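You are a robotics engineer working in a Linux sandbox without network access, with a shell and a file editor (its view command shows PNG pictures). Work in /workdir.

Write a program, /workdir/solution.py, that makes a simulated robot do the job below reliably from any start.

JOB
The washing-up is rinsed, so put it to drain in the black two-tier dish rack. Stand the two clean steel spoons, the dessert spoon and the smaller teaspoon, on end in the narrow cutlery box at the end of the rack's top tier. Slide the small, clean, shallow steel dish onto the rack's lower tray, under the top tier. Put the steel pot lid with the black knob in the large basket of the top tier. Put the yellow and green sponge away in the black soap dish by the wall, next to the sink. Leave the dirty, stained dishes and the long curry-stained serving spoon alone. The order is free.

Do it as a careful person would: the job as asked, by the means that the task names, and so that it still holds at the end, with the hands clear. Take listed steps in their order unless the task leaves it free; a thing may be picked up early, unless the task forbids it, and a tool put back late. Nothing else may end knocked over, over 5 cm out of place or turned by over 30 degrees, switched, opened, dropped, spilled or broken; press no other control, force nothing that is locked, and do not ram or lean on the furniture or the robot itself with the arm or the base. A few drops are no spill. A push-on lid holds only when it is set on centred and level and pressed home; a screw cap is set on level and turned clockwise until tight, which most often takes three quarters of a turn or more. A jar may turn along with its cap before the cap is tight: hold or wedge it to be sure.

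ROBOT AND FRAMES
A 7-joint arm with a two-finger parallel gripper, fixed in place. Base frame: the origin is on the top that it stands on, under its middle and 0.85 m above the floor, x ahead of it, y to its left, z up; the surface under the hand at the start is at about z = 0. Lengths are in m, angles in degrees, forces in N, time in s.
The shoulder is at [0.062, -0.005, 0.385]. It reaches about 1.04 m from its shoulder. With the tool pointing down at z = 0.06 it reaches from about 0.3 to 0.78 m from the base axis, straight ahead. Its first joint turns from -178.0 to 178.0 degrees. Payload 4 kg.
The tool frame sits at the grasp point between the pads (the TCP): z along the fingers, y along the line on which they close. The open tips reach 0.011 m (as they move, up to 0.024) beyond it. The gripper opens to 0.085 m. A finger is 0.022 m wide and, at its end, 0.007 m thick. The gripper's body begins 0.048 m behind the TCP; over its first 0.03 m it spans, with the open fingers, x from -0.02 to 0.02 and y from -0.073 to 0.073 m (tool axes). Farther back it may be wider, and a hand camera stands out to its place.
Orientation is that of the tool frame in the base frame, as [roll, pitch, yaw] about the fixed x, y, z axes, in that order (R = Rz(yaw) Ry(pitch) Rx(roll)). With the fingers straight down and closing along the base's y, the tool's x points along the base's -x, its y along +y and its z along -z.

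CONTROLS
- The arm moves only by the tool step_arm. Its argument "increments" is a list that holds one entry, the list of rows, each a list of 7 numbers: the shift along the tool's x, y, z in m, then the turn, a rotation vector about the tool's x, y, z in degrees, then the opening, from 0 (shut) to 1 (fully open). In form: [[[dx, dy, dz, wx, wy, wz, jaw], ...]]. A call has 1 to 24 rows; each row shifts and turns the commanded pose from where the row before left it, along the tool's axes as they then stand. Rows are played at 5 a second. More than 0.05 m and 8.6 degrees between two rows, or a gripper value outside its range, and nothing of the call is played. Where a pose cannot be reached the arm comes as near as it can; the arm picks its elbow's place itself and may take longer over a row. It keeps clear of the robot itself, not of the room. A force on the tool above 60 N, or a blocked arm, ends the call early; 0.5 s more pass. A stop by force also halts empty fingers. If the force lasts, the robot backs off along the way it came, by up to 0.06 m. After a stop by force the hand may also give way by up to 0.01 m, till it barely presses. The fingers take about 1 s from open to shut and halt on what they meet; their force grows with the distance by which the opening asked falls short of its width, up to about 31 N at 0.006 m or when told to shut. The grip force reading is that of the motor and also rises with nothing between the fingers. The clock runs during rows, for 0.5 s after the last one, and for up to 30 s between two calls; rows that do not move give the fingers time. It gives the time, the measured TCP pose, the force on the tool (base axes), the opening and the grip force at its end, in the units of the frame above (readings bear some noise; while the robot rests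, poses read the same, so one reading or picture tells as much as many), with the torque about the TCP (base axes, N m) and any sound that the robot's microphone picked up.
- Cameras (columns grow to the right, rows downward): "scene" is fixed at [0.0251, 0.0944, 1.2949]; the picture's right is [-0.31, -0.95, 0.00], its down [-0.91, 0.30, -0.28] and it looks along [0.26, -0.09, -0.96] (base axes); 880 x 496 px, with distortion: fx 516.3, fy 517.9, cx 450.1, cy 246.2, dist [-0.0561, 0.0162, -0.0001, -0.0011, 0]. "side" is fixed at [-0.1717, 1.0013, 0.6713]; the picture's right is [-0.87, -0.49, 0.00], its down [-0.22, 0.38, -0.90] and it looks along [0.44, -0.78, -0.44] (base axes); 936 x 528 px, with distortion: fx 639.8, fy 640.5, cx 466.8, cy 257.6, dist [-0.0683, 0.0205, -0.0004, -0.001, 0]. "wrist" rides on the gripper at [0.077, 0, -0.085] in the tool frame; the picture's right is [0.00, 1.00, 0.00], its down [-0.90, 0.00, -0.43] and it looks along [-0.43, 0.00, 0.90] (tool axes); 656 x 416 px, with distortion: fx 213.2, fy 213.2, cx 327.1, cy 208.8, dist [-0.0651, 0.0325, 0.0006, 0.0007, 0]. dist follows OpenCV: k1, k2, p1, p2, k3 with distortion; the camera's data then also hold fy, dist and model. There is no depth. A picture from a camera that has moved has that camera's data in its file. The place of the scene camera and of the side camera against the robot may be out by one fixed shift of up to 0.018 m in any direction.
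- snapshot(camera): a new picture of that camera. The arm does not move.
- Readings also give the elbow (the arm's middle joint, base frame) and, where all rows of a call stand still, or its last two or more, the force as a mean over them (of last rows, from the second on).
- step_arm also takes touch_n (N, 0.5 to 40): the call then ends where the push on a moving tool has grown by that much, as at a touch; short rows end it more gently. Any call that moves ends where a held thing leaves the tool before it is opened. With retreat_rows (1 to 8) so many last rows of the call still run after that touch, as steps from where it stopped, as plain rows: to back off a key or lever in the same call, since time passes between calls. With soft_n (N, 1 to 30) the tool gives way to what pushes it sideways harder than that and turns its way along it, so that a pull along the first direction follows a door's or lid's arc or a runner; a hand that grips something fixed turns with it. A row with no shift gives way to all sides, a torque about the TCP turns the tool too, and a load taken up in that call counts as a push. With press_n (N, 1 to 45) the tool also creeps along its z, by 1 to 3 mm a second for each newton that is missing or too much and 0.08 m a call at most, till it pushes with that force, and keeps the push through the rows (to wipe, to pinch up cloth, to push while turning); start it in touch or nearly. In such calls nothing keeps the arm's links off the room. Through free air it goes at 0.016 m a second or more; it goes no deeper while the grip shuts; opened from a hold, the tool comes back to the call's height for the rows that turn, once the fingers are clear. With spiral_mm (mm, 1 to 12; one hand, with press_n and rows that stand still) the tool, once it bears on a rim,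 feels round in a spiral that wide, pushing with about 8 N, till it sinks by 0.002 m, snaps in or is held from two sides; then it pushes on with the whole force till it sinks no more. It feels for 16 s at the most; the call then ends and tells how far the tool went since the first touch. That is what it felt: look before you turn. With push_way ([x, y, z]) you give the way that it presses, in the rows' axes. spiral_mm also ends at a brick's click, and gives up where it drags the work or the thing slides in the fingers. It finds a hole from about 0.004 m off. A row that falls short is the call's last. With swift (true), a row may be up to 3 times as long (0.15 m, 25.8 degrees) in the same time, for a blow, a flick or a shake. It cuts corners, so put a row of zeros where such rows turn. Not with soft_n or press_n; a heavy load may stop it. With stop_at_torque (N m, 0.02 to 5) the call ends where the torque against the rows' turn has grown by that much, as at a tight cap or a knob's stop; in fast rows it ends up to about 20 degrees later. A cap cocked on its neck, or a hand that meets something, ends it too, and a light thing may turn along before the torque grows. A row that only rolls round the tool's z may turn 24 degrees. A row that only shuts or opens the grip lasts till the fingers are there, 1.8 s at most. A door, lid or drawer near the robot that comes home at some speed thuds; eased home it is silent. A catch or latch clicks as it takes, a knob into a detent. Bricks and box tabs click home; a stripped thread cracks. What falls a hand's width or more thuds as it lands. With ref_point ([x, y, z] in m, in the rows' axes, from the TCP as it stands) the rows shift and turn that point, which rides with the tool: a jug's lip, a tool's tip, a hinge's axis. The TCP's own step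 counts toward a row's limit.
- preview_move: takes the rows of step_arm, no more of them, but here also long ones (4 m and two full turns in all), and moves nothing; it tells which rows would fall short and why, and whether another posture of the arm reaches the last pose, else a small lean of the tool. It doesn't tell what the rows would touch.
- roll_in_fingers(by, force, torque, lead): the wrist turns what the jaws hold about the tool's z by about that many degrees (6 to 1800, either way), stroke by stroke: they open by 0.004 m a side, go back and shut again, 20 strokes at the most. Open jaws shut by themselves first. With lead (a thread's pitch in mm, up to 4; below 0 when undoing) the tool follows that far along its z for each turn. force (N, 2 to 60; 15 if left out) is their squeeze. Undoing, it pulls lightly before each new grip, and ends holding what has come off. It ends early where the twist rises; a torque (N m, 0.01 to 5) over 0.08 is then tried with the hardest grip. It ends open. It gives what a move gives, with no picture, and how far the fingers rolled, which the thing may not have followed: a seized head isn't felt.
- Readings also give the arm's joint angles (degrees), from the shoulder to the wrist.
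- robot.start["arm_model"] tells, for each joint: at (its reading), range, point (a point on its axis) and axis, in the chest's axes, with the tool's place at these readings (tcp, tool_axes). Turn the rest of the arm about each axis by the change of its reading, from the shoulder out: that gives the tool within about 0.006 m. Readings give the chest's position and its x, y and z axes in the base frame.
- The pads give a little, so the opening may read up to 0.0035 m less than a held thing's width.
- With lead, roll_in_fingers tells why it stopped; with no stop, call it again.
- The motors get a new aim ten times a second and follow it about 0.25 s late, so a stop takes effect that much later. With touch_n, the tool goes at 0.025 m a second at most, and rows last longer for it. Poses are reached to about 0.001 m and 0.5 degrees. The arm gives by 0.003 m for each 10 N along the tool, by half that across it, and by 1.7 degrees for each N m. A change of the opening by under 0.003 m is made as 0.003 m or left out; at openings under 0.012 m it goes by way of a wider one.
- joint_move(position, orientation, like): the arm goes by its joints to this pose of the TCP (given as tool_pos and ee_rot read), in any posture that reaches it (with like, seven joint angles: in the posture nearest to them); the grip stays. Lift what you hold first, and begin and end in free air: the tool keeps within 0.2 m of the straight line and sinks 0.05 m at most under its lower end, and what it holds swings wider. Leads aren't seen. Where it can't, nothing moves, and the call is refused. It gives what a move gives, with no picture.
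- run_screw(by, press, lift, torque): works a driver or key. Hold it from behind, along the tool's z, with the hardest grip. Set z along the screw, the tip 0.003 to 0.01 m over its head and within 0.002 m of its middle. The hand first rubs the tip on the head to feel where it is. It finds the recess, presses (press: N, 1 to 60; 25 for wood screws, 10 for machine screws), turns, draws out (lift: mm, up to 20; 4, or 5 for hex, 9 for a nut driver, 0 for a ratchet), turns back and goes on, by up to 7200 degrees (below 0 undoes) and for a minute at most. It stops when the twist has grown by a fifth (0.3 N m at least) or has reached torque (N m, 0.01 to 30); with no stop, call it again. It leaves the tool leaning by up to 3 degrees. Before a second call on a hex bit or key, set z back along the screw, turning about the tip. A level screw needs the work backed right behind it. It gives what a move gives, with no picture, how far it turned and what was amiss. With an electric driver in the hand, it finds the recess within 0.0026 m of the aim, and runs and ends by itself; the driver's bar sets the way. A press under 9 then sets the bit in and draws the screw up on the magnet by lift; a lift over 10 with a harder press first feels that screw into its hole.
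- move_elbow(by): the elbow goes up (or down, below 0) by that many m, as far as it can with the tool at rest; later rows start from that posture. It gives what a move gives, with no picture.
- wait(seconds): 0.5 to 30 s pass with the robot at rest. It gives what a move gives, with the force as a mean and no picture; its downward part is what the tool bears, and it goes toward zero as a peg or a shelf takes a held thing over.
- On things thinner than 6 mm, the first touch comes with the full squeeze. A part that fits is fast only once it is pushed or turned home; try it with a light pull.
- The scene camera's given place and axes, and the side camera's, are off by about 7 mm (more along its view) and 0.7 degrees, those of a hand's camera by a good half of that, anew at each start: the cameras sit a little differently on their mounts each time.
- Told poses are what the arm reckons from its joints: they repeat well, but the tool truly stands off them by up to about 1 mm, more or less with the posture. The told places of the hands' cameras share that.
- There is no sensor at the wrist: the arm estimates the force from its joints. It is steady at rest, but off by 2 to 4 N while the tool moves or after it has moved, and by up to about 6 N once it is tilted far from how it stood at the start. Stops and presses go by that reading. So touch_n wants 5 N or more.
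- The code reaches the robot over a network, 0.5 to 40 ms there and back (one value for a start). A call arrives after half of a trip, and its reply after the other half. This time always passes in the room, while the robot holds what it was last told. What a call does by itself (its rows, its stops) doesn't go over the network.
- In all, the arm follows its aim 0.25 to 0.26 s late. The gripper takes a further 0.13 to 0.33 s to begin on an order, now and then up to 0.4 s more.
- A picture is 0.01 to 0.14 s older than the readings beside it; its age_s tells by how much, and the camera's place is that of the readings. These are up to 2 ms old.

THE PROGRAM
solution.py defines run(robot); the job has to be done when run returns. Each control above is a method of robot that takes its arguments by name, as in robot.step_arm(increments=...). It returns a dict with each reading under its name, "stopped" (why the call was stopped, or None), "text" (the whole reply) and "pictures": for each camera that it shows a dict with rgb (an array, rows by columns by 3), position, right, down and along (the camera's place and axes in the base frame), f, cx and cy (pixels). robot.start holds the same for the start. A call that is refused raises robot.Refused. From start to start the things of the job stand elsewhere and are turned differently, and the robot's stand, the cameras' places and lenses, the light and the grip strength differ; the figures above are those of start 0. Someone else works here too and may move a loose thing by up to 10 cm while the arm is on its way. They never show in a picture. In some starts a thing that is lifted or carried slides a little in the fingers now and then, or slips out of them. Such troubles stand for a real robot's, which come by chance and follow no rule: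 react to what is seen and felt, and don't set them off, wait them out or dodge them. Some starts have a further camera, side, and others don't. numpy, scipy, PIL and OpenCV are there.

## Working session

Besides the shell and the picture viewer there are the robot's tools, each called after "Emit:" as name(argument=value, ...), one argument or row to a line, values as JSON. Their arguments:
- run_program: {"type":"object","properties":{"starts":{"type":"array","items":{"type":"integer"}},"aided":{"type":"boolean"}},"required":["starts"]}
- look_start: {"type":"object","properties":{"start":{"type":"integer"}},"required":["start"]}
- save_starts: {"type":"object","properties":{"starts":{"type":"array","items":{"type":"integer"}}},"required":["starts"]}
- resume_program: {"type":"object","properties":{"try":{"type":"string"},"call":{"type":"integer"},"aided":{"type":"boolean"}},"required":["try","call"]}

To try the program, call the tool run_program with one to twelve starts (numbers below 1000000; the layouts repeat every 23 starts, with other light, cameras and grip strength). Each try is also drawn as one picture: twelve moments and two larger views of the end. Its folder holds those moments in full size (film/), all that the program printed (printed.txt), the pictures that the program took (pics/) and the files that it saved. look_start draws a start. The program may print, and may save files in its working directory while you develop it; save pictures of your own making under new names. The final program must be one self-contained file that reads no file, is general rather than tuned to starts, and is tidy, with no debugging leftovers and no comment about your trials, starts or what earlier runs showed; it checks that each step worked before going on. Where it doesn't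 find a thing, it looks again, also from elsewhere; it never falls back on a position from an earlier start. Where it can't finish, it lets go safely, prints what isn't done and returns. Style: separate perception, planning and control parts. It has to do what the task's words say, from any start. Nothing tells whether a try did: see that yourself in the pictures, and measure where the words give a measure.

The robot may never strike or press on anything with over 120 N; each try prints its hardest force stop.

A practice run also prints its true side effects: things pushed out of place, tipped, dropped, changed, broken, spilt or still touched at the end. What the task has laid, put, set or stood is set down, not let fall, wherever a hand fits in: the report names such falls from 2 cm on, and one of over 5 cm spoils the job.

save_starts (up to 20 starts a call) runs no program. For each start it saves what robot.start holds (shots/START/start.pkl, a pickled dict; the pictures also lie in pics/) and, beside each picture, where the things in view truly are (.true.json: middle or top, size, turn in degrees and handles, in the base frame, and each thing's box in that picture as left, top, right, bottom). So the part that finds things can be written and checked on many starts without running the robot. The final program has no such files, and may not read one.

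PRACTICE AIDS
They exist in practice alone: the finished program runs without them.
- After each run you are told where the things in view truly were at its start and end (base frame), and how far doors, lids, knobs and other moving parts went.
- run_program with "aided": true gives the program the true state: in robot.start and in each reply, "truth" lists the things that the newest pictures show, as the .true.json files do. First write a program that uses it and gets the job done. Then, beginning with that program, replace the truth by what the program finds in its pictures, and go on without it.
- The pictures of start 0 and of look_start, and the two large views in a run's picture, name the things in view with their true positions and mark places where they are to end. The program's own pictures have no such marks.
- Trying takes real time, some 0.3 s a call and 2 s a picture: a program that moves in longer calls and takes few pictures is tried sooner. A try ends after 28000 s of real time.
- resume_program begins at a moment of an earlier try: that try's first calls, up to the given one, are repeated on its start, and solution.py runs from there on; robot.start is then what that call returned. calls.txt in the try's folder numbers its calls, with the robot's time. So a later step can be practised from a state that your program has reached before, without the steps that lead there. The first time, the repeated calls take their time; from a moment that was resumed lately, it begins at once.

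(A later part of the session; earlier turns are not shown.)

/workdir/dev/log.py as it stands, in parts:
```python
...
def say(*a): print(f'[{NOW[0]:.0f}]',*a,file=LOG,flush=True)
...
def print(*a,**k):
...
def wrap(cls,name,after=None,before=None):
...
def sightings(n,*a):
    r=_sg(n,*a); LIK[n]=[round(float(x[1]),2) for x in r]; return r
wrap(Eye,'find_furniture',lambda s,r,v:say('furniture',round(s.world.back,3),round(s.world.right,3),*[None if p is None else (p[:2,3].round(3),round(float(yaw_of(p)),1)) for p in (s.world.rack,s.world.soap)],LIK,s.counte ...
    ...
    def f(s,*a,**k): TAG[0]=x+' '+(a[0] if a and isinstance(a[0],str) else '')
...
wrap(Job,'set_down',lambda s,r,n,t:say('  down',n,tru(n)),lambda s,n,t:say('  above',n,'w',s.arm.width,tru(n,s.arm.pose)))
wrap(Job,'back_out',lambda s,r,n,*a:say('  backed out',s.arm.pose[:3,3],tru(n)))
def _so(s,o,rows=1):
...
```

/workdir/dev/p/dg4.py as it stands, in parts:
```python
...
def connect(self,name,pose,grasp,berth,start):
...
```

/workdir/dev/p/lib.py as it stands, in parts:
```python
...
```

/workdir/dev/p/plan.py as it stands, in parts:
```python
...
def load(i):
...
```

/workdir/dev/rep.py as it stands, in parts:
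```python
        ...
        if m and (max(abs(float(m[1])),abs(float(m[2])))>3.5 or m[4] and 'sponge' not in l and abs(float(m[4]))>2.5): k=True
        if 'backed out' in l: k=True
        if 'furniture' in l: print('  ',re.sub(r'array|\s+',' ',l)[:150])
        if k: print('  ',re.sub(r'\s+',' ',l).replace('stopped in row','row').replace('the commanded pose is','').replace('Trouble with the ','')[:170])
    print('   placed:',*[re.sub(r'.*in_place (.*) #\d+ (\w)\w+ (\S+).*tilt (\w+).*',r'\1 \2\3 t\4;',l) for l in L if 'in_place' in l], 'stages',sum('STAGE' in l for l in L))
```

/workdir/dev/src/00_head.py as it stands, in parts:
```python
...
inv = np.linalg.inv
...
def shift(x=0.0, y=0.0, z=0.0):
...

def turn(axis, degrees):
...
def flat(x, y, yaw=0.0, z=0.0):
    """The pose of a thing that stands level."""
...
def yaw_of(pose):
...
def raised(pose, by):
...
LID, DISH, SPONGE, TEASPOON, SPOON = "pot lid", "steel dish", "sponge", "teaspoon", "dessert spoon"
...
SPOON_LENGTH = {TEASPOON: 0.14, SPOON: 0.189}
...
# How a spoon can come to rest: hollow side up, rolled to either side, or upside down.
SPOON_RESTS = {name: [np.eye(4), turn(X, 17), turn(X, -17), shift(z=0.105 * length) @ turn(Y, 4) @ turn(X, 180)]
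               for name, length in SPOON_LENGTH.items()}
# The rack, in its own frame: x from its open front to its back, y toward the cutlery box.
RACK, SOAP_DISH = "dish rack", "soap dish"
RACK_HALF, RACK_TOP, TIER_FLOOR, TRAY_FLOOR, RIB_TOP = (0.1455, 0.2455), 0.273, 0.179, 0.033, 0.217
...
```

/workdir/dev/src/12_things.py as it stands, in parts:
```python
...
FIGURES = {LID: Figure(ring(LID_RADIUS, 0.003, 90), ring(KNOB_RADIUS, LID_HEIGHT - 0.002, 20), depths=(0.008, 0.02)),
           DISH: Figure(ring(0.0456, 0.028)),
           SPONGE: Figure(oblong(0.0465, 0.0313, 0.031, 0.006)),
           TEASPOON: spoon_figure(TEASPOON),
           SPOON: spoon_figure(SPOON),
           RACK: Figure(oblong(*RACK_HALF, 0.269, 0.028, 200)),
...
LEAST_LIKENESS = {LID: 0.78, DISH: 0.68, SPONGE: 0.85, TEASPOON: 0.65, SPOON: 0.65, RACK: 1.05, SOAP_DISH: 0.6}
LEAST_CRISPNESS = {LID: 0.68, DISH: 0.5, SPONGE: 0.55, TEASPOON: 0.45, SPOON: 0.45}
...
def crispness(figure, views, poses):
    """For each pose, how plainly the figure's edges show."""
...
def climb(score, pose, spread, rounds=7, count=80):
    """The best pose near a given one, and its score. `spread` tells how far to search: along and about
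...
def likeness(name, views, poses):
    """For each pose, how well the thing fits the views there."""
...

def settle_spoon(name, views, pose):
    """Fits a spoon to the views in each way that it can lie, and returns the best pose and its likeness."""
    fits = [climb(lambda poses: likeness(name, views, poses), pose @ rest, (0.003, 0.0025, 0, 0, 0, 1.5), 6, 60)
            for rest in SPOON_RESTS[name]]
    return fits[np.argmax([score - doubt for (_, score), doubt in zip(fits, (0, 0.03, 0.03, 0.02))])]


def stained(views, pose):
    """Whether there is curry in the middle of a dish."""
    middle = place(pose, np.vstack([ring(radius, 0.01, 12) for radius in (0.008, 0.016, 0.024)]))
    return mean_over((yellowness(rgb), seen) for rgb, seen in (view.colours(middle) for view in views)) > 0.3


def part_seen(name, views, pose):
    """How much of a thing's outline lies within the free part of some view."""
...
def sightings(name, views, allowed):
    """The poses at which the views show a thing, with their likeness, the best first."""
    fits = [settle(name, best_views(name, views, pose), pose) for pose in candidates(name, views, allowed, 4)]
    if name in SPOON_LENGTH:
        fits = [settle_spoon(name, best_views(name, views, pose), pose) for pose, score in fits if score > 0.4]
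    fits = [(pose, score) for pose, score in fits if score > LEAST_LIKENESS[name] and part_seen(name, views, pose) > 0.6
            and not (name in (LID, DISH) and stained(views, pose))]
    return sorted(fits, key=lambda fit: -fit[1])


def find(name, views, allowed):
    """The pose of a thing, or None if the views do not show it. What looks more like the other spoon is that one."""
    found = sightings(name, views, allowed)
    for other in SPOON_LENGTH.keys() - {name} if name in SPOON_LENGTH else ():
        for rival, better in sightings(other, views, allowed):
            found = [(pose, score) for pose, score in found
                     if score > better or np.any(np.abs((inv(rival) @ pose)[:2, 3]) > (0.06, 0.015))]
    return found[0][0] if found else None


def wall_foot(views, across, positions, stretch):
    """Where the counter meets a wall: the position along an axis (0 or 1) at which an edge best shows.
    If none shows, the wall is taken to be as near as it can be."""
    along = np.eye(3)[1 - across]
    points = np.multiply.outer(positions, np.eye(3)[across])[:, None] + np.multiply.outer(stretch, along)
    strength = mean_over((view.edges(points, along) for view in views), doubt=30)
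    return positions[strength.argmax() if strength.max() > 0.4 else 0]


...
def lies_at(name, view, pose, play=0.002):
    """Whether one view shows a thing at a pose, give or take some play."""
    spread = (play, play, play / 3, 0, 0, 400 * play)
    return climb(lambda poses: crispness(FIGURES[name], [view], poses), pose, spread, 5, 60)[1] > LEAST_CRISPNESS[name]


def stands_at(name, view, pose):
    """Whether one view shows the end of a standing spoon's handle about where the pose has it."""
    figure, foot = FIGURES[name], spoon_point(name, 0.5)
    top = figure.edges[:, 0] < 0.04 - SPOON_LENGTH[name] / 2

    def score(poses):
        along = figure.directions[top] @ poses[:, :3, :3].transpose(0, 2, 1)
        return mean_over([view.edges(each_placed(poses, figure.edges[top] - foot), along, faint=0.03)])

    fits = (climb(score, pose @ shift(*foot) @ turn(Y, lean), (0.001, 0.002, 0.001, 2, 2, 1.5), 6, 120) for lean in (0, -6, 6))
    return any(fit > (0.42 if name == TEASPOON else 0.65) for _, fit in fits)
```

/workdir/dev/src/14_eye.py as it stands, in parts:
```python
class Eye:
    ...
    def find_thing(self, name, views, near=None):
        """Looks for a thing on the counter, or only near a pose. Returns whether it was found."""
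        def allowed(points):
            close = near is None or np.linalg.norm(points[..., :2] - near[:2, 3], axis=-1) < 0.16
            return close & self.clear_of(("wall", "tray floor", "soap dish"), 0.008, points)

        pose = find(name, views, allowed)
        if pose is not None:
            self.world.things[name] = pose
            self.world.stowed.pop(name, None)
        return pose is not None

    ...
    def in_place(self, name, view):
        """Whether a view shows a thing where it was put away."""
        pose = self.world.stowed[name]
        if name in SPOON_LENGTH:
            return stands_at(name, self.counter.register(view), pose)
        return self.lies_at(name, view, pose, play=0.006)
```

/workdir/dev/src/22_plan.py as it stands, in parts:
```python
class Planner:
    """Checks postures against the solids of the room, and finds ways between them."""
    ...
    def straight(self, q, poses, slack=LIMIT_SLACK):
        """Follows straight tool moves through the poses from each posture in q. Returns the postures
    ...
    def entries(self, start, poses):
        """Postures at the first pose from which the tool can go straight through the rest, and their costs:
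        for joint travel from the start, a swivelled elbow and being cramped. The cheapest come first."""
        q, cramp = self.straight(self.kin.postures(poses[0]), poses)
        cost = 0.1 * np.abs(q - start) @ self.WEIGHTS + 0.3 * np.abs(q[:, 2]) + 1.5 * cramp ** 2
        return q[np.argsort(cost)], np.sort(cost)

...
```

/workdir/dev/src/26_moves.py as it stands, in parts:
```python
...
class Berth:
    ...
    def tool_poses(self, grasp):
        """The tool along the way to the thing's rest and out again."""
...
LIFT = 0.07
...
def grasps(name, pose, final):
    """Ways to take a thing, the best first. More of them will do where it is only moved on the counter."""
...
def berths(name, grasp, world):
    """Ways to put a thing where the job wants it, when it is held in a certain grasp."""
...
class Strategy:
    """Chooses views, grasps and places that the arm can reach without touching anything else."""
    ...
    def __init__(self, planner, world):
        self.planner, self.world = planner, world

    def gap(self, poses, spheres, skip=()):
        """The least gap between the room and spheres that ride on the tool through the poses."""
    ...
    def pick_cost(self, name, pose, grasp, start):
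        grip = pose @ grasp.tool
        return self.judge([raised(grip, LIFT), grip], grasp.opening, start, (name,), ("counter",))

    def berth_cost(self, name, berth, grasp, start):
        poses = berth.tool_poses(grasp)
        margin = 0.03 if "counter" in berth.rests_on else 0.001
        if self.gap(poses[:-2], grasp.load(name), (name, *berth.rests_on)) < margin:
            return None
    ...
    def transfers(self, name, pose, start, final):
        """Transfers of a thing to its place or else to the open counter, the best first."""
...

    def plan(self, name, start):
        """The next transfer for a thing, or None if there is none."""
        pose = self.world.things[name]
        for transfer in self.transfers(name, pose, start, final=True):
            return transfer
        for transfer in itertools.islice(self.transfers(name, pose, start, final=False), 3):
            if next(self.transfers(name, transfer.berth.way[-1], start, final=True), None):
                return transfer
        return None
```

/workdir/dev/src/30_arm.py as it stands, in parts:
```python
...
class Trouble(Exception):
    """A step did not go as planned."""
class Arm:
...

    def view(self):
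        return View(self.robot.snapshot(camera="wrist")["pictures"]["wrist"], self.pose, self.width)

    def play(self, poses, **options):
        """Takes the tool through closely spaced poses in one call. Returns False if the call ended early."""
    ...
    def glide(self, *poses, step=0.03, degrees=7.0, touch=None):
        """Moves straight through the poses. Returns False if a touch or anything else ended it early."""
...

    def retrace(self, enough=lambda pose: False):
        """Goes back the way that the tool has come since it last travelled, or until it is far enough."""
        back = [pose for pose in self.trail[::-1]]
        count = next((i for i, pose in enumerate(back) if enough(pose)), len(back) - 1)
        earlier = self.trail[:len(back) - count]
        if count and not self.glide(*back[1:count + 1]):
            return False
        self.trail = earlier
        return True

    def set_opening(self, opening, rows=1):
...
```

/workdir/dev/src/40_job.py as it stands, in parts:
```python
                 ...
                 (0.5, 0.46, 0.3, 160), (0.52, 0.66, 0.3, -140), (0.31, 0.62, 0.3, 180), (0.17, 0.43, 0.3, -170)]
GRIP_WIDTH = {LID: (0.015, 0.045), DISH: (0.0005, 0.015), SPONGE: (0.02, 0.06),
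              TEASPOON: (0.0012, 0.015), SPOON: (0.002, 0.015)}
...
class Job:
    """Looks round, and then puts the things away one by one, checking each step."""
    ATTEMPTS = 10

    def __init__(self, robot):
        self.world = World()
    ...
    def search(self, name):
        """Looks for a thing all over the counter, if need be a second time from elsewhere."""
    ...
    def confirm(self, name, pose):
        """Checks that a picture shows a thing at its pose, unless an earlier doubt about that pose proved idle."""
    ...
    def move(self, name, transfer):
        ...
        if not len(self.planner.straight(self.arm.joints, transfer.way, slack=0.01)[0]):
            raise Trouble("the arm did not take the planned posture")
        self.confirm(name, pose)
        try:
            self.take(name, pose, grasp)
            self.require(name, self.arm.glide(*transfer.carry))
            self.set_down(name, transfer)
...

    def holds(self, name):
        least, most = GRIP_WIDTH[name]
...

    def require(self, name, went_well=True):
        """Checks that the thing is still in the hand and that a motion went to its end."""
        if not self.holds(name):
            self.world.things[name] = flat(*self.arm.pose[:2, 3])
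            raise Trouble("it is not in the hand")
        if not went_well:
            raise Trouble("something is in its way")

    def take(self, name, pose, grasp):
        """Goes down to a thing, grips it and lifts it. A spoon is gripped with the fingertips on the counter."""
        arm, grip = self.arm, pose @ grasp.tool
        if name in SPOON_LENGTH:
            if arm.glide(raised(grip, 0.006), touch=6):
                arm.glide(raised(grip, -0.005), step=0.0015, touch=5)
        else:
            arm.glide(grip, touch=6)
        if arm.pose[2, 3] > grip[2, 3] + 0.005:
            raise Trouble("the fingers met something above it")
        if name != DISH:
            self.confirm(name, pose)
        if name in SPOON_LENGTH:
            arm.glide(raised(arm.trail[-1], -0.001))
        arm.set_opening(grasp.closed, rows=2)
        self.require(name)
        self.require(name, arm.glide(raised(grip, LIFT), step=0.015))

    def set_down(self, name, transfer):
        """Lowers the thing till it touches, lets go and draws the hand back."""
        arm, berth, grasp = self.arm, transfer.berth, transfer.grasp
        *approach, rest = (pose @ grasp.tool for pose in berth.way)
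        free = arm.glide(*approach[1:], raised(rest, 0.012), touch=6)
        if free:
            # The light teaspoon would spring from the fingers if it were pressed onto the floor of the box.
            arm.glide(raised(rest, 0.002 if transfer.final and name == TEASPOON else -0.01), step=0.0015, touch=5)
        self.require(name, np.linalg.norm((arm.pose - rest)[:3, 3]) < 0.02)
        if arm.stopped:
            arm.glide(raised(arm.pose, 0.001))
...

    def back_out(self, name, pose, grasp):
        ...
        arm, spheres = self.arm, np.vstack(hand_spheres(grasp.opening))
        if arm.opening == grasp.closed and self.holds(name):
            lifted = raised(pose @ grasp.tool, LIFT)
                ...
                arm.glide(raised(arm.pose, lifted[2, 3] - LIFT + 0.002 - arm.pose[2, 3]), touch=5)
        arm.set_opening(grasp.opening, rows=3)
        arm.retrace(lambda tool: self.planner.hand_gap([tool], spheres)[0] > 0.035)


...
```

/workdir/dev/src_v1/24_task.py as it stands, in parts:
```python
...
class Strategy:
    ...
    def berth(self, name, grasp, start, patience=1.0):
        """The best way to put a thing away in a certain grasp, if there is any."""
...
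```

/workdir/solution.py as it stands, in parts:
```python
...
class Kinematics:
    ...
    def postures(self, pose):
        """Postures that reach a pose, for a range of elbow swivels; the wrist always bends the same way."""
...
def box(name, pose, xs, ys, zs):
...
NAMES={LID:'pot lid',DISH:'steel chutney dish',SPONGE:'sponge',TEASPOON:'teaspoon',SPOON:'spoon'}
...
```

View /workdir/dev/m1.png

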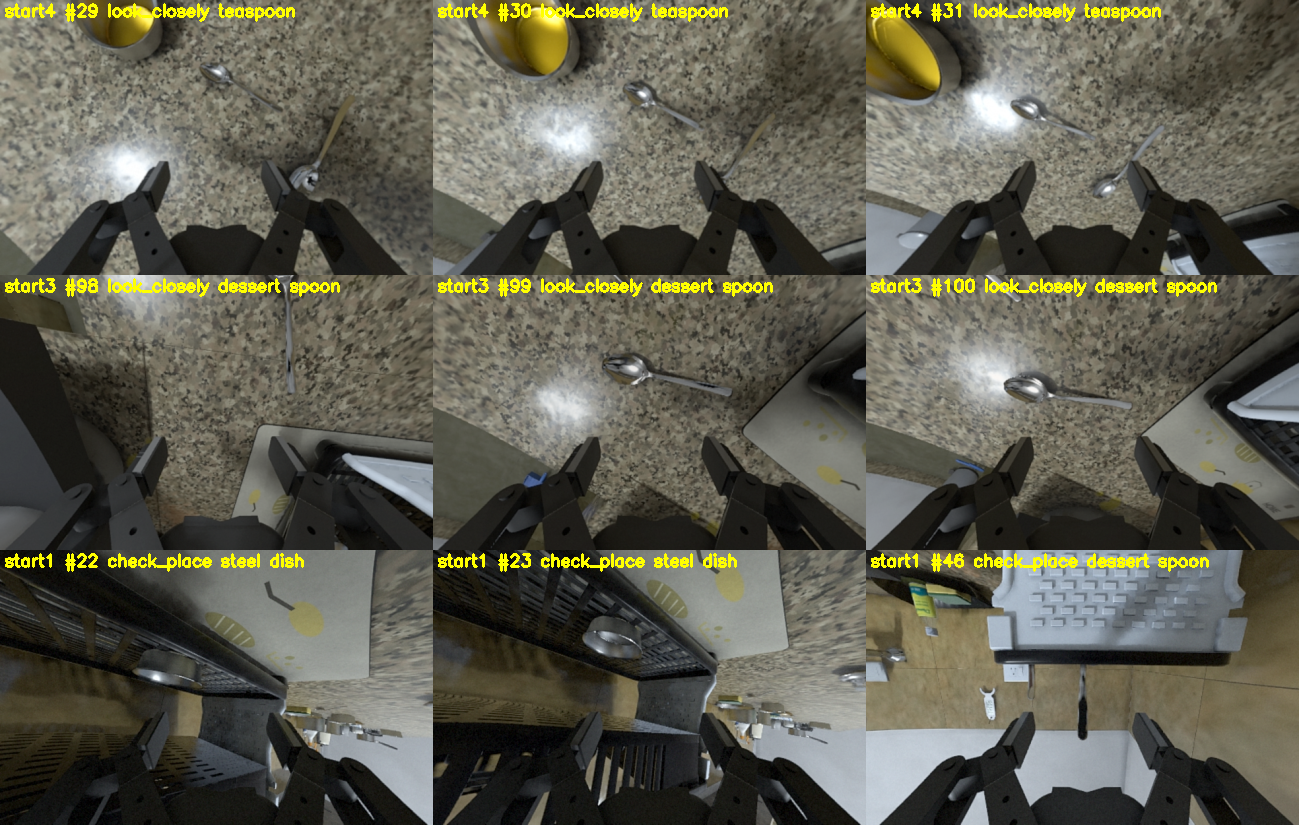

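```bash
cd /workdir; cat > dev/ed.py <<'E'
def sub(f,a,b):
    p='/workdir/dev/src/'+f if f[0].isdigit() else '/workdir/dev/'+f; s=open(p).read(); assert s.count(a)==1,(f,a,s.count(a)); open(p,'w').write(s.replace(a,b))
def cut(f,a,b,new):
    "replace from the start of a up to the start of b (None: end of file)"
    p='/workdir/dev/src/'+f if f[0].isdigit() else '/workdir/dev/'+f; s=open(p).read(); assert s.count(a)==1,(f,a,s.count(a)); i=s.index(a); j=len(s) if b is None else s.index(b,i+1); open(p,'w').write(s[:i]+new+s[j:])
E
cd dev; python3 - <<'E'
from ed import *
cut('12_things.py','def find(name, views, allowed):','def wall_foot','''def in_line(a, b):
    """Whether spoons at two poses would lie on top of each other."""
    return np.all(np.abs((inv(a) @ b)[:2, 3]) < (0.06, 0.015))


def find(name, views, allowed, rival=None, last_seen=None):
    """The pose of a thing, or None if the views do not show it. What looks more like its rival is the rival.
    In doubt, things are where they were last seen."""
    def rated(thing):
        last = (last_seen or {}).get(thing)
        return [(pose, score + 0.2 * (last is not None and in_line(last, pose)))
                for pose, score in sightings(thing, views, allowed)]

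    found = rated(name)
    for taken, better in rated(rival) if rival and found else ():
        found = [(pose, score) for pose, score in found if score > better or not in_line(taken, pose)]
    return max(found, key=lambda fit: fit[1])[0] if found else None


''')
cut('12_things.py','def settle_spoon','def stained','''def settle_spoon(name, views, pose):
    """Fits a spoon to the views in each way that it can lie, and returns the best pose and its likeness.
    The pose leaves out a roll to one side."""
    fits = [climb(lambda poses: likeness(name, views, poses), pose @ rest, (0.003, 0.0025, 0, 0, 0, 1.5), 6, 60)
            for rest in (*SPOON_ROLLS, SPOON_FLIP[name])]
    pose, score = fits[np.argmax([score - doubt for (_, score), doubt in zip(fits, (0, 0.03, 0.03, 0.02))])]
    return (flat(*pose[:2, 3], yaw_of(pose)) if pose[2, 2] > 0 else pose), score


''')
cut('00_head.py','SPOON_RESTS =','# The rack, in its own','''SPOON_ROLLS = (np.eye(4), turn(X, 17), turn(X, -17))
SPOON_FLIP = {name: shift(z=0.105 * length) @ turn(Y, 4) @ turn(X, 180) for name, length in SPOON_LENGTH.items()}
''')
cut('12_things.py','    return climb(lambda poses: crispness(FIGURES[name], [view]','def stands_at','''    fits = (climb(lambda poses: crispness(FIGURES[name], [view], poses), pose @ roll, spread, 5, 60)
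            for roll in SPOON_ROLLS[:3 if name in SPOON_LENGTH else 1])
    return any(score > LEAST_CRISPNESS[name] for _, score in fits)


''')
sub('12_things.py','''    fits = [(pose, score) for pose, score in fits if score > LEAST_LIKENESS[name] and part_seen(name, views, pose) > 0.6
            and not (name in (LID, DISH) and stained(views, pose))]
    return sorted(fits, key=lambda fit: -fit[1])
''','''    return [(pose, score) for pose, score in fits if score > LEAST_LIKENESS[name] and part_seen(name, views, pose) > 0.6
            and not (name in (LID, DISH) and stained(views, pose))]
''')
sub('12_things.py','with their likeness, the best first.','with their likeness.')
sub('14_eye.py','''        pose = find(name, views, allowed)
        if pose''','''        rival = {TEASPOON: SPOON, SPOON: TEASPOON}.get(name)
        pose = find(name, views, allowed, None if rival in self.world.stowed else rival, self.world.things)
        if pose''')
sub('14_eye.py','''        return self.lies_at(name, view, pose, play=0.006)''','''        return self.lies_at(name, view, flat(*pose[:2, 3], z=TRAY_FLOOR) if name == DISH else pose, play=0.006)''')
sub('22_plan.py','''        for joint travel from the start, a swivelled elbow and being cramped. The cheapest come first."""
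        q, cramp = self.straight(self.kin.postures(poses[0]), poses)
        cost = 0.1 * np.abs(q - start) @ self.WEIGHTS + 0.3 * np.abs(q[:, 2]) + 1.5 * cramp ** 2
''','''        for joint travel from the start, a swivelled elbow, being cramped and being next to postures that
        will not do. The cheapest come first."""
        q, cramp = self.straight(self.kin.postures(poses[0]), poses)
        inset = np.minimum(np.arange(len(q)), np.arange(len(q))[::-1])
        cost = 0.1 * np.abs(q - start) @ self.WEIGHTS + 0.3 * np.abs(q[:, 2]) + 1.5 * cramp ** 2 + 0.6 * 0.4 ** inset
''')
cut('26_moves.py','    def plan(self, name, start):',None,'''    def options(self, name, pose, start):
        """Transfers to the thing's place, and then those to a spot on the counter from which it goes there well."""
        yield from self.transfers(name, pose, start, final=True)
        for transfer in itertools.islice(self.transfers(name, pose, start, final=False), 3):
            if any(map(self.roomy, self.transfers(name, transfer.berth.way[-1], start, final=True))):
                yield transfer

    def roomy(self, transfer):
        """Whether a transfer leaves the elbow enough play."""
        return len(transfer.postures) >= self.elbow_play

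    def plan(self, name, start):
        """The next transfer for a thing, or None if there is none."""
        cramped = None
        for transfer in self.options(name, self.world.things[name], start):
            if self.roomy(transfer):
                return transfer
            cramped = cramped or transfer
        return cramped
''')
sub('26_moves.py','''        self.planner, self.world = planner, world
''','''        self.planner, self.world = planner, world
        self.elbow_play = 3
''')
sub('40_job.py','''            raise Trouble("the arm did not take the planned posture")''','''            self.strategy.elbow_play = min(len(transfer.postures) + 1, 5)
            raise Trouble("the arm did not take the planned posture")''')
cut('40_job.py','GRIP_WIDTH =','ORDER =','''# Between which openings the fingers stand in a good grip. A spoon that is gripped edge-on is thinner.
GRIP_WIDTH = {LID: (0.015, 0.045), DISH: (0.0005, 0.015), SPONGE: (0.0355, 0.06),
              TEASPOON: (0.0045, 0.015), SPOON: (0.0055, 0.015)}
''')
sub('40_job.py','ATTEMPTS = 10','ATTEMPTS = 16')
sub('40_job.py','self.take(name, pose, grasp)\n','''if transfer.final and name in SPOON_LENGTH and pose[2, 2] > 0:
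                self.press_flat(pose @ grasp.tool)
            self.take(name, pose, grasp)
''')
cut('40_job.py','    def holds(self, name):','    def set_down','''    def require(self, name, went_well=True):
        """Checks that the thing is well in the hand and that a motion went to its end."""
        narrowest, widest = GRIP_WIDTH[name]
        if not self.arm.holds():
            self.world.things[name] = flat(*self.arm.pose[:2, 3])
            raise Trouble("it is not in the hand")
        if not narrowest < self.arm.width < widest:
            raise Trouble("it is badly gripped")
        if not went_well:
            raise Trouble("something is in its way")

    def press_flat(self, grip):
        """Presses on a spoon's handle with the shut fingers, so that it does not lie rolled to one side."""
        self.arm.set_opening(0)
        self.arm.feel_down(grip, 0.012, 0.001)
        self.arm.glide(raised(grip, 0.015))

    def take(self, name, pose, grasp):
        """Goes down to a thing, grips it and lifts it. A spoon is gripped with the fingertips on the counter."""
        arm, grip = self.arm, pose @ grasp.tool
        arm.set_opening(grasp.opening)
        if name in SPOON_LENGTH:
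            arm.feel_down(grip, 0.006, 0.005)
        else:
            arm.glide(grip, touch=6)
        if arm.pose[2, 3] > grip[2, 3] + 0.005:
            raise Trouble("the fingers met something above it")
        if name != DISH:
            self.confirm(name, pose)
        if name in SPOON_LENGTH:
            arm.glide(raised(arm.trail[-1], -0.001))
        arm.set_opening(grasp.closed, rows=2)
        self.require(name)
        self.require(name, arm.glide(raised(grip, LIFT), step=0.015))

''')
cut('40_job.py','        free = arm.glide(*approach[1:]','        self.require(name, np.linalg','''        # The light teaspoon would spring from the fingers if it were pressed onto the floor of the box.
        arm.feel_down(rest, 0.012, -0.002 if transfer.final and name == TEASPOON else 0.01, by_way_of=approach[1:])
''')
cut('40_job.py','        if arm.opening == grasp.closed and self.holds(name):','        arm.set_opening(grasp.opening, rows=3)','''        grip = pose @ grasp.tool
        if arm.opening == grasp.closed and arm.holds() and np.abs(arm.pose - grip).max() > 0.02:
            arm.retrace(lambda tool: np.abs(tool - raised(grip, LIFT)).max() < 0.003)
            if arm.holds():
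                arm.trail = arm.trail[-1:]
                arm.glide(raised(arm.pose, grip[2, 3] + 0.002 - arm.pose[2, 3]), touch=5)
''')
sub('30_arm.py','''    def retrace(''','''    def feel_down(self, pose, above, below, by_way_of=()):
        """Goes to some way above a pose, and from there slowly down till it touches or is some way below it."""
        if self.glide(*by_way_of, raised(pose, above), touch=6):
            self.glide(raised(pose, -below), step=0.0015, touch=5)

    def retrace(''')
sub('30_arm.py','''    def view(self):''','''    def holds(self):
        """Whether something keeps the fingers from shutting as far as they are told to."""
        return self.width > self.opening + 0.0005 and "left the tool" not in self.stopped

    def view(self):''')
sub('log.py',"LIK[n]=[round(float(x[1]),2) for x in r]","LIK[n]=sorted([round(float(x[1]),2) for x in r])[::-1][:2]")
sub('log.py',"wrap(Job,'back_out'","wrap(Job,'press_flat',lambda s,r,g:say('  pressed',PRESS[0],'->',tilts(s.arm.view())),lambda s,g:PRESS.__setitem__(0,tilts(0)))\nPRESS=[0]\ndef tilts(_): return [(TR[NAMES[n]].get('tilt'),TR[NAMES[n]]['centre'][:2]) for n in SPOON_LENGTH if NAMES[n] in TR and TR[NAMES[n]]['at']>=NOW[0]-.3]\nwrap(Job,'back_out'")
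sub('rep.py',"        if 'backed out' in l: k=True\n","        if 'backed out' in l or 'pressed' in l and re.search(r'\\(([3-9]|[1-9]\\d),',l): k=True\n        if 'NOT FOUND' in l and ' 3 #' in l and 'lik []' in l or 'not in the hand' in l: k=False\n")
sub('rep.py',"        if 'furniture' in l: print('  ',re.sub(r'array|\\s+',' ',l)[:150])\n","")
sub('rep.py',".replace('Trouble with the ','')",".replace('Trouble with the ','').replace('the held thing left the tool;','LEFT')")
E
cd ..; dev/mk.sh dev; grep -n "SPOON_RESTS\|self.holds" solution.py; python3 -m pyflakes solution.py 2>/dev/null | head
```

```text
(no output)
```

Emit:
run_program(
  starts=[3,5,8,9,10,11],
  aided=true,
)

```text
start 3: the program ran to its end; ended at 570 s after 228 calls; force stops 0; side effects: none; picture: runs/027_start3/film.png
truly, at the start (base frame, m): spoon middle [0.34, 0.257, 0.009], turned 115.0 degrees; dish rack cutlery box top [0.596, 0.039, 0.179], turned 180.0 degrees; teaspoon middle [0.405, 0.576, 0.007], turned -50.0 degrees; steel chutney dish middle [0.223, 0.499, 0.015], turned 28.0 degrees; dish rack lower tray top [0.596, -0.138, 0.033], turned 180.0 degrees; pot lid middle [0.557, 0.323, 0.028], turned -24.0 degrees; dish rack top basket top [0.596, -0.186, 0.179], turned 180.0 degrees; sponge middle [0.556, 0.569, 0.016]; black soap dish top [0.055, -0.284, 0.004], turned 180.0 degrees; canister middle [0.65, 0.43, 0.773], turned -97.0 degrees
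truly, at the end (base frame, m): spoon middle [0.56, 0.085, 0.271], turned -89.0 degrees; dish rack cutlery box top [0.596, 0.039, 0.179], turned 180.0 degrees; teaspoon middle [0.501, 0.083, 0.246], turned -95.0 degrees; steel chutney dish middle [0.529, -0.138, 0.048], turned -37.0 degrees; dish rack lower tray top [0.596, -0.138, 0.033], turned 180.0 degrees; pot lid middle [0.597, -0.187, 0.25], turned -26.0 degrees; dish rack top basket top [0.596, -0.186, 0.179], turned 180.0 degrees; sponge middle [0.083, -0.283, 0.032]; black soap dish top [0.055, -0.284, 0.004], turned 180.0 degrees
truly, parts that move: sink wall socket switch turns from -7 (shut) to 7 (open) degrees: -7 at the start, -7 to -7 on the way, -7 at the end; left tap handle turns from 0 (shut) to 90 (open) degrees: 0 at the start, 0 to 0 on the way, 0 at the end
Trouble with the teaspoon: it is not in the hand.
Everything is put away.

start 5: the program ran to its end; ended at 606 s after 229 calls; force stops 0; side effects: none; picture: runs/027_start5/film.png
truly, at the start (base frame, m): spoon middle [0.423, 0.254, 0.009], turned 88.0 degrees; dish rack cutlery box top [0.593, 0.039, 0.179], turned 180.0 degrees; teaspoon middle [0.506, 0.472, 0.007], turned 26.0 degrees; steel chutney dish middle [0.298, 0.511, 0.015], turned 156.0 degrees; dish rack lower tray top [0.593, -0.138, 0.033], turned 180.0 degrees; pot lid middle [0.583, 0.251, 0.028], turned -89.0 degrees; dish rack top basket top [0.593, -0.186, 0.179], turned 180.0 degrees; sponge middle [0.451, 0.595, 0.016]; black soap dish top [0.055, -0.284, 0.004], turned 180.0 degrees; canister middle [0.65, 0.43, 0.773], turned -97.0 degrees
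truly, at the end (base frame, m): spoon middle [0.423, 0.254, 0.009], turned 88.0 degrees; dish rack cutlery box top [0.593, 0.039, 0.179], turned -180.0 degrees; teaspoon middle [0.511, 0.083, 0.246], turned -95.0 degrees; steel chutney dish middle [0.527, -0.141, 0.048], turned 82.0 degrees; dish rack lower tray top [0.593, -0.138, 0.033], turned -180.0 degrees; pot lid middle [0.594, -0.186, 0.25], turned -90.0 degrees; dish rack top basket top [0.593, -0.186, 0.179], turned -180.0 degrees; sponge middle [0.085, -0.284, 0.032]; black soap dish top [0.055, -0.284, 0.004], turned -180.0 degrees
truly, parts that move: sink wall socket switch turns from -7 (shut) to 7 (open) degrees: -7 at the start, -7 to -7 on the way, -7 at the end; left tap handle turns from 0 (shut) to 90 (open) degrees: 0 at the start, 0 to 0 on the way, 0 at the end
Trouble with the teaspoon: it is not in the hand.
Trouble with the teaspoon: it is not seen where it should be.
Trouble with the teaspoon: it is not in the hand.
Not done: the dessert spoon, because the hand cannot get at it.

start 8: the program ran to its end; ended at 436 s after 184 calls; force stops 0; side effects: none; picture: runs/027_start8/film.png
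truly, at the start (base frame, m): spoon middle [0.396, 0.264, 0.009], turned 101.0 degrees; dish rack cutlery box top [0.599, -0.011, 0.179], turned 180.0 degrees; teaspoon middle [0.479, 0.539, 0.007], turned 96.0 degrees; steel chutney dish middle [0.266, 0.463, 0.015], turned -171.0 degrees; dish rack lower tray top [0.599, -0.188, 0.033], turned 180.0 degrees; pot lid middle [0.636, 0.344, 0.028], turned 171.0 degrees; dish rack top basket top [0.599, -0.236, 0.179], turned 180.0 degrees; sponge middle [0.401, 0.505, 0.016]; black soap dish top [0.055, -0.334, 0.004], turned 180.0 degrees; canister middle [0.65, 0.38, 0.773], turned -97.0 degrees
truly, at the end (base frame, m): spoon middle [0.565, 0.035, 0.27], turned -106.0 degrees; dish rack cutlery box top [0.599, -0.012, 0.179], turned 180.0 degrees; teaspoon middle [0.5, 0.033, 0.246], turned -85.0 degrees; steel chutney dish middle [0.532, -0.16, 0.048], turned 119.0 degrees; dish rack lower tray top [0.599, -0.188, 0.033], turned 180.0 degrees; pot lid middle [0.599, -0.237, 0.25], turned 171.0 degrees; dish rack top basket top [0.599, -0.236, 0.179], turned 180.0 degrees; sponge middle [0.085, -0.333, 0.032]; black soap dish top [0.055, -0.334, 0.004], turned 180.0 degrees
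truly, parts that move: sink wall socket switch turns from -7 (shut) to 7 (open) degrees: -7 at the start, -7 to -7 on the way, -7 at the end; left tap handle turns from 0 (shut) to 90 (open) degrees: 0 at the start, 0 to 0 on the way, 0 at the end
Trouble with the dessert spoon: it is not in the hand.
Everything is put away.

start 9: the program ran to its end; ended at 512 s after 220 calls; force stops 0; side effects: none; picture: runs/027_start9/film.png
truly, at the start (base frame, m): spoon middle [0.349, 0.276, 0.009], turned 158.0 degrees; dish rack cutlery box top [0.577, -0.011, 0.179], turned 180.0 degrees; teaspoon middle [0.449, 0.54, 0.007], turned 78.0 degrees; steel chutney dish middle [0.243, 0.464, 0.015], turned -75.0 degrees; dish rack lower tray top [0.577, -0.188, 0.033], turned 180.0 degrees; pot lid middle [0.659, 0.297, 0.028], turned -169.0 degrees; dish rack top basket top [0.577, -0.236, 0.179], turned 180.0 degrees; sponge middle [0.618, 0.573, 0.016]; black soap dish top [0.055, -0.334, 0.004], turned 180.0 degrees
truly, at the end (base frame, m): spoon middle [0.541, 0.035, 0.269], turned -90.0 degrees; dish rack cutlery box top [0.577, -0.011, 0.179], turned 180.0 degrees; teaspoon middle [0.48, 0.03, 0.245], turned -90.0 degrees; steel chutney dish middle [0.512, -0.158, 0.048], turned -161.0 degrees; dish rack lower tray top [0.577, -0.188, 0.033], turned 180.0 degrees; pot lid middle [0.578, -0.236, 0.25], turned -172.0 degrees; dish rack top basket top [0.577, -0.236, 0.179], turned 180.0 degrees; sponge middle [0.083, -0.333, 0.032]; black soap dish top [0.055, -0.334, 0.004], turned 180.0 degrees
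truly, parts that move: sink wall socket switch turns from -7 (shut) to 7 (open) degrees: -7 at the start, -7 to -7 on the way, -7 at the end; left tap handle turns from 0 (shut) to 90 (open) degrees: 0 at the start, 0 to 0 on the way, 0 at the end
Trouble with the teaspoon: it is not in the hand.
Trouble with the teaspoon: it is not in the hand.
Everything is put away.

start 10: the program ran to its end; ended at 506 s after 205 calls; force stops 0; side effects: none; picture: runs/027_start10/film.png
truly, at the start (base frame, m): spoon middle [0.297, 0.426, 0.009], turned -27.0 degrees; dish rack cutlery box top [0.596, 0.039, 0.179], turned 180.0 degrees; teaspoon middle [0.476, 0.545, 0.007], turned -104.0 degrees; steel chutney dish middle [0.288, 0.218, 0.015], turned -98.0 degrees; dish rack lower tray top [0.596, -0.138, 0.033], turned 180.0 degrees; pot lid middle [0.559, 0.311, 0.028], turned 163.0 degrees; dish rack top basket top [0.596, -0.186, 0.179], turned 180.0 degrees; sponge middle [0.649, 0.537, 0.016]; black soap dish top [0.055, -0.284, 0.004], turned 180.0 degrees
truly, at the end (base frame, m): spoon middle [0.56, 0.085, 0.271], turned -89.0 degrees; dish rack cutlery box top [0.596, 0.039, 0.179], turned 180.0 degrees; teaspoon middle [0.498, 0.082, 0.246], turned -86.0 degrees; steel chutney dish middle [0.529, -0.138, 0.048], turned 10.0 degrees; dish rack lower tray top [0.596, -0.138, 0.033], turned 180.0 degrees; pot lid middle [0.597, -0.187, 0.25], turned 163.0 degrees; dish rack top basket top [0.596, -0.186, 0.179], turned 180.0 degrees; sponge middle [0.083, -0.285, 0.032]; black soap dish top [0.055, -0.284, 0.004], turned 180.0 degrees
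truly, parts that move: sink wall socket switch turns from -7 (shut) to 7 (open) degrees: -7 at the start, -7 to -7 on the way, -7 at the end; left tap handle turns from 0 (shut) to 90 (open) degrees: 0 at the start, 0 to 0 on the way, 0 at the end
Everything is put away.

start 11: the program ran to its end; ended at 485 s after 187 calls; force stops 0; side effects: none; picture: runs/027_start11/film.png
truly, at the start (base frame, m): spoon middle [0.285, 0.246, 0.009], turned -78.0 degrees; dish rack cutlery box top [0.531, -0.011, 0.179], turned 180.0 degrees; teaspoon middle [0.405, 0.5, 0.007], turned -37.0 degrees; steel chutney dish middle [0.214, 0.454, 0.015], turned -31.0 degrees; dish rack lower tray top [0.531, -0.188, 0.033], turned 180.0 degrees; pot lid middle [0.511, 0.287, 0.028], turned 178.0 degrees; dish rack top basket top [0.531, -0.236, 0.179], turned 180.0 degrees; sponge middle [0.576, 0.51, 0.016]; black soap dish top [0.005, -0.334, 0.004], turned 180.0 degrees
truly, at the end (base frame, m): spoon middle [0.565, 0.112, 0.009], turned 169.0 degrees; dish rack cutlery box top [0.531, -0.012, 0.179], turned 180.0 degrees; teaspoon middle [0.437, 0.032, 0.246], turned -93.0 degrees; steel chutney dish middle [0.464, -0.188, 0.048], turned -142.0 degrees; dish rack lower tray top [0.531, -0.188, 0.033], turned 180.0 degrees; pot lid middle [0.531, -0.235, 0.25], turned 170.0 degrees; dish rack top basket top [0.531, -0.236, 0.179], turned 180.0 degrees; sponge middle [0.035, -0.332, 0.032]; black soap dish top [0.005, -0.334, 0.004], turned 180.0 degrees
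truly, parts that move: sink wall socket switch turns from -7 (shut) to 7 (open) degrees: -7 at the start, -7 to -7 on the way, -7 at the end; left tap handle turns from 0 (shut) to 90 (open) degrees: 0 at the start, 0 to 0 on the way, 0 at the end
Trouble with the sponge: it is not seen where it should be.
Trouble with the dessert spoon: it is not in the hand.
Not done: the dessert spoon, because the hand cannot get at it.
```

```bash
cd /workdir; python3 dev/rep.py 027
```

```text
== 027_start3 [570] end cpu 104 pics 58
   [294] stop: row 8: LEFT  [0.3984, 0.4978, 0.0753] [1.0, 2.0, -1.0] w 0.0
   [296] backed out [0.3981 0.4978 0.0751] true [0.401, 0.514, 0.007] yaw -22.0 tilt 18
   [408] pressed [(5, [0.401, 0.438]), (0, [0.34, 0.257])] -> [(3, [0.401, 0.438]), (0, [0.34, 0.257])]
   [535] pressed [(108, [0.501, 0.083]), (4, [0.401, 0.437])] -> [(108, [0.501, 0.083]), (0, [0.4, 0.437])]
   placed: pot lid T0.96 t0; steel dish T0.61 t0; sponge T0.9 tNone; teaspoon T0.8 t108; dessert spoon T1.03 t107; stages 3
== 027_start5 [606] end cpu 230 pics 69
   [301] stop: row 4: LEFT  [0.46, 0.45, 0.0779] [0.1, -0.7, 0.0] w 0.0
   [303] backed out [0.46 0.4501 0.0778] true [0.503, 0.475, 0.007] yaw 26.0 tilt 13
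   [358] pressed [(13, [0.503, 0.475]), (0, [0.423, 0.254])] -> [(18, [0.538, 0.405]), (0, [0.423, 0.254])]
   [362] lies_at teaspoon #43 False 0.06 true [0.538, 0.405, 0.007] yaw 28.0 tilt 18
   [367] backed out [0.4567 0.4504 0.0976] true [0.538, 0.405, 0.007] yaw 28.0 tilt 18
   [367] !! teaspoon: it is not seen where it should be.
   [410] pressed [(18, [0.538, 0.405]), (0, [0.423, 0.254])] -> [(3, [0.537, 0.407]), (0, [0.423, 0.254])]
   [418] stop: row 5: LEFT  [0.4888, 0.381, 0.0966] [0.2, 0.3, -0.9] w 0.0
   [420] backed out [0.4888 0.3811 0.0965] true [0.535, 0.405, 0.007] yaw 28.0 tilt 0
   [482] pressed [(0, [0.535, 0.405]), (0, [0.423, 0.254])] -> [(5, [0.535, 0.405]), (0, [0.423, 0.254])]
   [526] PLAN dessert spoon NONE
   [572] PLAN dessert spoon NONE
   [606] !! Not done: the dessert spoon, because the hand cannot get at it.
   placed: pot lid T0.96 t0; steel dish T0.77 t0; sponge T0.9 tNone; teaspoon T0.88 t108; stages 0
== 027_start8 [436] end cpu 71 pics 49
   [367] stop: row 5: LEFT  [0.4037, 0.2245, 0.0847] [0.8, -0.3, -0.4] w 0.0
   [368] backed out [0.4038 0.2245 0.0846] true [0.4, 0.261, 0.009] yaw 101.0 tilt 17
   [401] pressed [(108, [0.5, 0.033]), (17, [0.4, 0.261])] -> [(108, [0.5, 0.033]), (0, [0.398, 0.261])]
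   placed: pot lid T0.98 t0; steel dish T0.79 t0; sponge T0.9 tNone; teaspoon T0.73 t108; dessert spoon T0.9 t109; stages 0
== 027_start9 [512] end cpu 79 pics 60
   [294] stop: row 5: LEFT  [0.4381, 0.4873, 0.0964] [-0.3, 0.4, 0.2] w 0.0
   [296] backed out [0.438 0.4873 0.0964] true [0.446, 0.515, 0.007] yaw 78.0 tilt 5
   [330] pressed [(5, [0.446, 0.515]), (0, [0.349, 0.276])] -> [(0, [0.445, 0.515]), (0, [0.349, 0.276])]
   [341] stop: row 10: LEFT  [0.4704, 0.2712, 0.261] [1.3, 1.3, -0.1] w 0.0
   [343] backed out [0.4703 0.2712 0.2608] true [0.407, 0.211, 0.008] yaw 61.0 tilt 177
   [477] pressed [(74, [0.48, 0.03]), (0, [0.349, 0.276])] -> [(74, [0.48, 0.03]), (0, [0.349, 0.276])]
   placed: pot lid T0.99 t0; steel dish T0.76 t0; sponge T1.0 tNone; teaspoon T0.7 t74; dessert spoon T0.98 t111; stages 0
== 027_start10 [506] end cpu 99 pics 53
   [330] pressed [(5, [0.471, 0.441]), (0, [0.297, 0.426])] -> [(0, [0.47, 0.441]), (0, [0.297, 0.426])]
   placed: pot lid T0.92 t0; steel dish T0.71 t0; sponge T0.93 tNone; teaspoon T0.62 t109; dessert spoon T1.04 t107; stages 2
== 027_start11 [485] end cpu 86 pics 54
   [236] lies_at sponge #27 False 0.48 true [0.576, 0.51, 0.016] yaw None tilt None
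   [237] backed out [0.5754 0.5085 0.0927] true [0.576, 0.51, 0.016] yaw None tilt None
   [237] !! sponge: it is not seen where it should be.
   [347] pressed [(0, [0.405, 0.5]), (0, [0.285, 0.246])] -> [(5, [0.405, 0.499]), (0, [0.285, 0.246])]
   [430] stop: row 12: LEFT  [0.4757, 0.1491, 0.432] [-2.9, -1.2, -1.0] w 0.0
   [432] backed out [0.4745 0.1494 0.432 ] true [0.565, 0.112, 0.009] yaw 169.0 tilt 17
   [461] PLAN dessert spoon NONE
   [480] PLAN dessert spoon NONE
   [485] !! Not done: the dessert spoon, because the hand cannot get at it.
   placed: pot lid T1.05 t0; steel dish T0.81 t0; sponge T0.97 tNone; teaspoon T0.65 t110; stages 0
```

```bash
cd /workdir
grep "PLAN\|find dessert" runs/027_start5/log.txt | tail -7 | cut -c1-170; grep "PLAN dess" runs/027_start11/log.txt | cut -c1-170; cat dev/p/dg4.py; cat > dev/p/dg7.py <<'E'
exec(open('/workdir/dev/p/plan.py').read().split("if __name__")[0])
K,W=load(5); P=Planner(K,W); S=Strategy(P,W)
def stow(n):
    t=S.plan(n,q)
    if not t.final: W.things[n]=t.berth.way[-1]; t=S.plan(n,q)
    del W.things[n]; W.stowed[n]=t.berth.way[-1]; return t
for n in (LID,DISH,SPONGE): del W.things[n]
W.things[TEASPOON]=flat(.535,.405,28); t=stow(TEASPOON); print((inv(W.rack)@t.berth.way[-1])[:3,3])
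n=SPOON
for pose in (W.things[n],flat(.4,.44,90)):
  for g in grasps(n,pose,True):
    print(g.kind,S.pick_cost(n,pose,g,q))
    for b in berths(n,g,W):
        c=S.berth_cost(n,b,g,q)
        if c is not None: print('   ',(inv(W.rack)@b.way[-1])[0,3].round(3),round(b.cost,2),round(c,2),len(P.entries(q,b.tool_poses(g))[0]), (lambda t:t and len(t.postures))(S.connect(n,pose,g,b,q)) if g.kind[2]==-30 else '')
E
python3 dev/p/dg7.py
```

```text
[437]   find dessert spoon 3 #56 [0.423 0.254] 89 up 0.0,1.0 lik [0.97, 0.75] err [0.3 0.4] 0.6 tilt 0
[454]   find dessert spoon 3 #59 [0.423 0.255] 89 up 0.0,1.0 lik [0.91] err [0.3 1.3] 0.5 tilt 0
[454] PLAN teaspoon final (-0.32, 180, -30) head -152 -> -90 berth [-0.084  0.209] 3 p [  85.   68.   63.  113. -111.   41.   69.] cpu 117
[526]   find dessert spoon 3 #66 [0.423 0.255] 89 up 0.0,1.0 lik [1.12, 0.75] err [0.2 1. ] 0.6 tilt 0
[526] PLAN dessert spoon NONE
[572]   find dessert spoon 3 #69 [0.423 0.255] 89 up 0.0,1.0 lik [1.11, 0.66] err [0.3 0.8] 0.7 tilt 0
[572] PLAN dessert spoon NONE
[392] PLAN dessert spoon final (-0.18, 180, -30) head 102 -> -90 berth [-0.036  0.209] 3 p [ 39.  65. -48.  99.  56.  77. 168.] cpu 79
[461] PLAN dessert spoon NONE
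[480] PLAN dessert spoon NONE
exec(open('/workdir/dev/p/dg.py').read().split("for n in (DISH")[0])
import collections
def connect(self,name,pose,grasp,berth,start):
    grip, ending = pose @ grasp.tool, berth.tool_poses(grasp)
    lifted, spheres = raised(grip, LIFT), np.vstack([*hand_spheres(grasp.opening), grasp.load(name)])
    old=least; rec={}
    def l2(c,*a,**k):
        r=old(c,*a,**k); rec['c']=c(r[None])[0]; rec['r']=r; return r
    globals()['least']=l2; t=C0(self,name,pose,grasp,berth,start); globals()['least']=old
    carry=list(carried(lifted,ending[0],rec['r'][None],3)[0]); w=through([lifted,*carry]); gaps=P.hand_gap(w,spheres,(name,))
    print(' ',grasp.kind,round(yaw_of(grip@hand())),'->',round(yaw_of(ending[0]@hand())),ending[0][:2,3].round(2),'cost',rec['c'].round(1),'long' if rec['r'][0]>.8 else '','gap',gaps.min().round(3),f'{gaps.argmin()}/{len(w)}','OK' if t else dict(collections.Counter(why(K.postures(lifted),[lifted,*carry,*ending])).most_common(4)),flush=True)
    return t
C0=Strategy.connect; Strategy.connect=connect
for n in NAMES:
    if n in [list(NAMES)[int(k)] for k in sys.argv[2]]:
        print(n,W.things[n][:2,3],round(yaw_of(W.things[n]))); t=S.plan(n,q); print('=>',t and desc(n,W,t))
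    del W.things[n]
[-0.096   0.2091  0.249 ]
(-0.18, 180, -30) NoneTraceback (most recent call last):
  File "/workdir/dev/p/dg7.py", line 15, in <module>
    if c is not None: print('   ',(inv(W.rack)@b.way[-1])[0,3].round(3),round(b.cost,2),round(c,2),len(P.entries(q,b.tool_poses(g))[0]), (lambda t:t and len(t.postures))(S.connect(n,pose,g,b,q)) if g.kind[2]==-30 else '')
                                                                                                                                                                          ~~~~~~~~~^^^^^^^^^^^^^^
  File "26_moves", line 269, in connect
  File "00_head", line 101, in least
  File "26_moves", line 266, in costs
IndexError: index -1 is out of bounds for axis 0 with size 0
```

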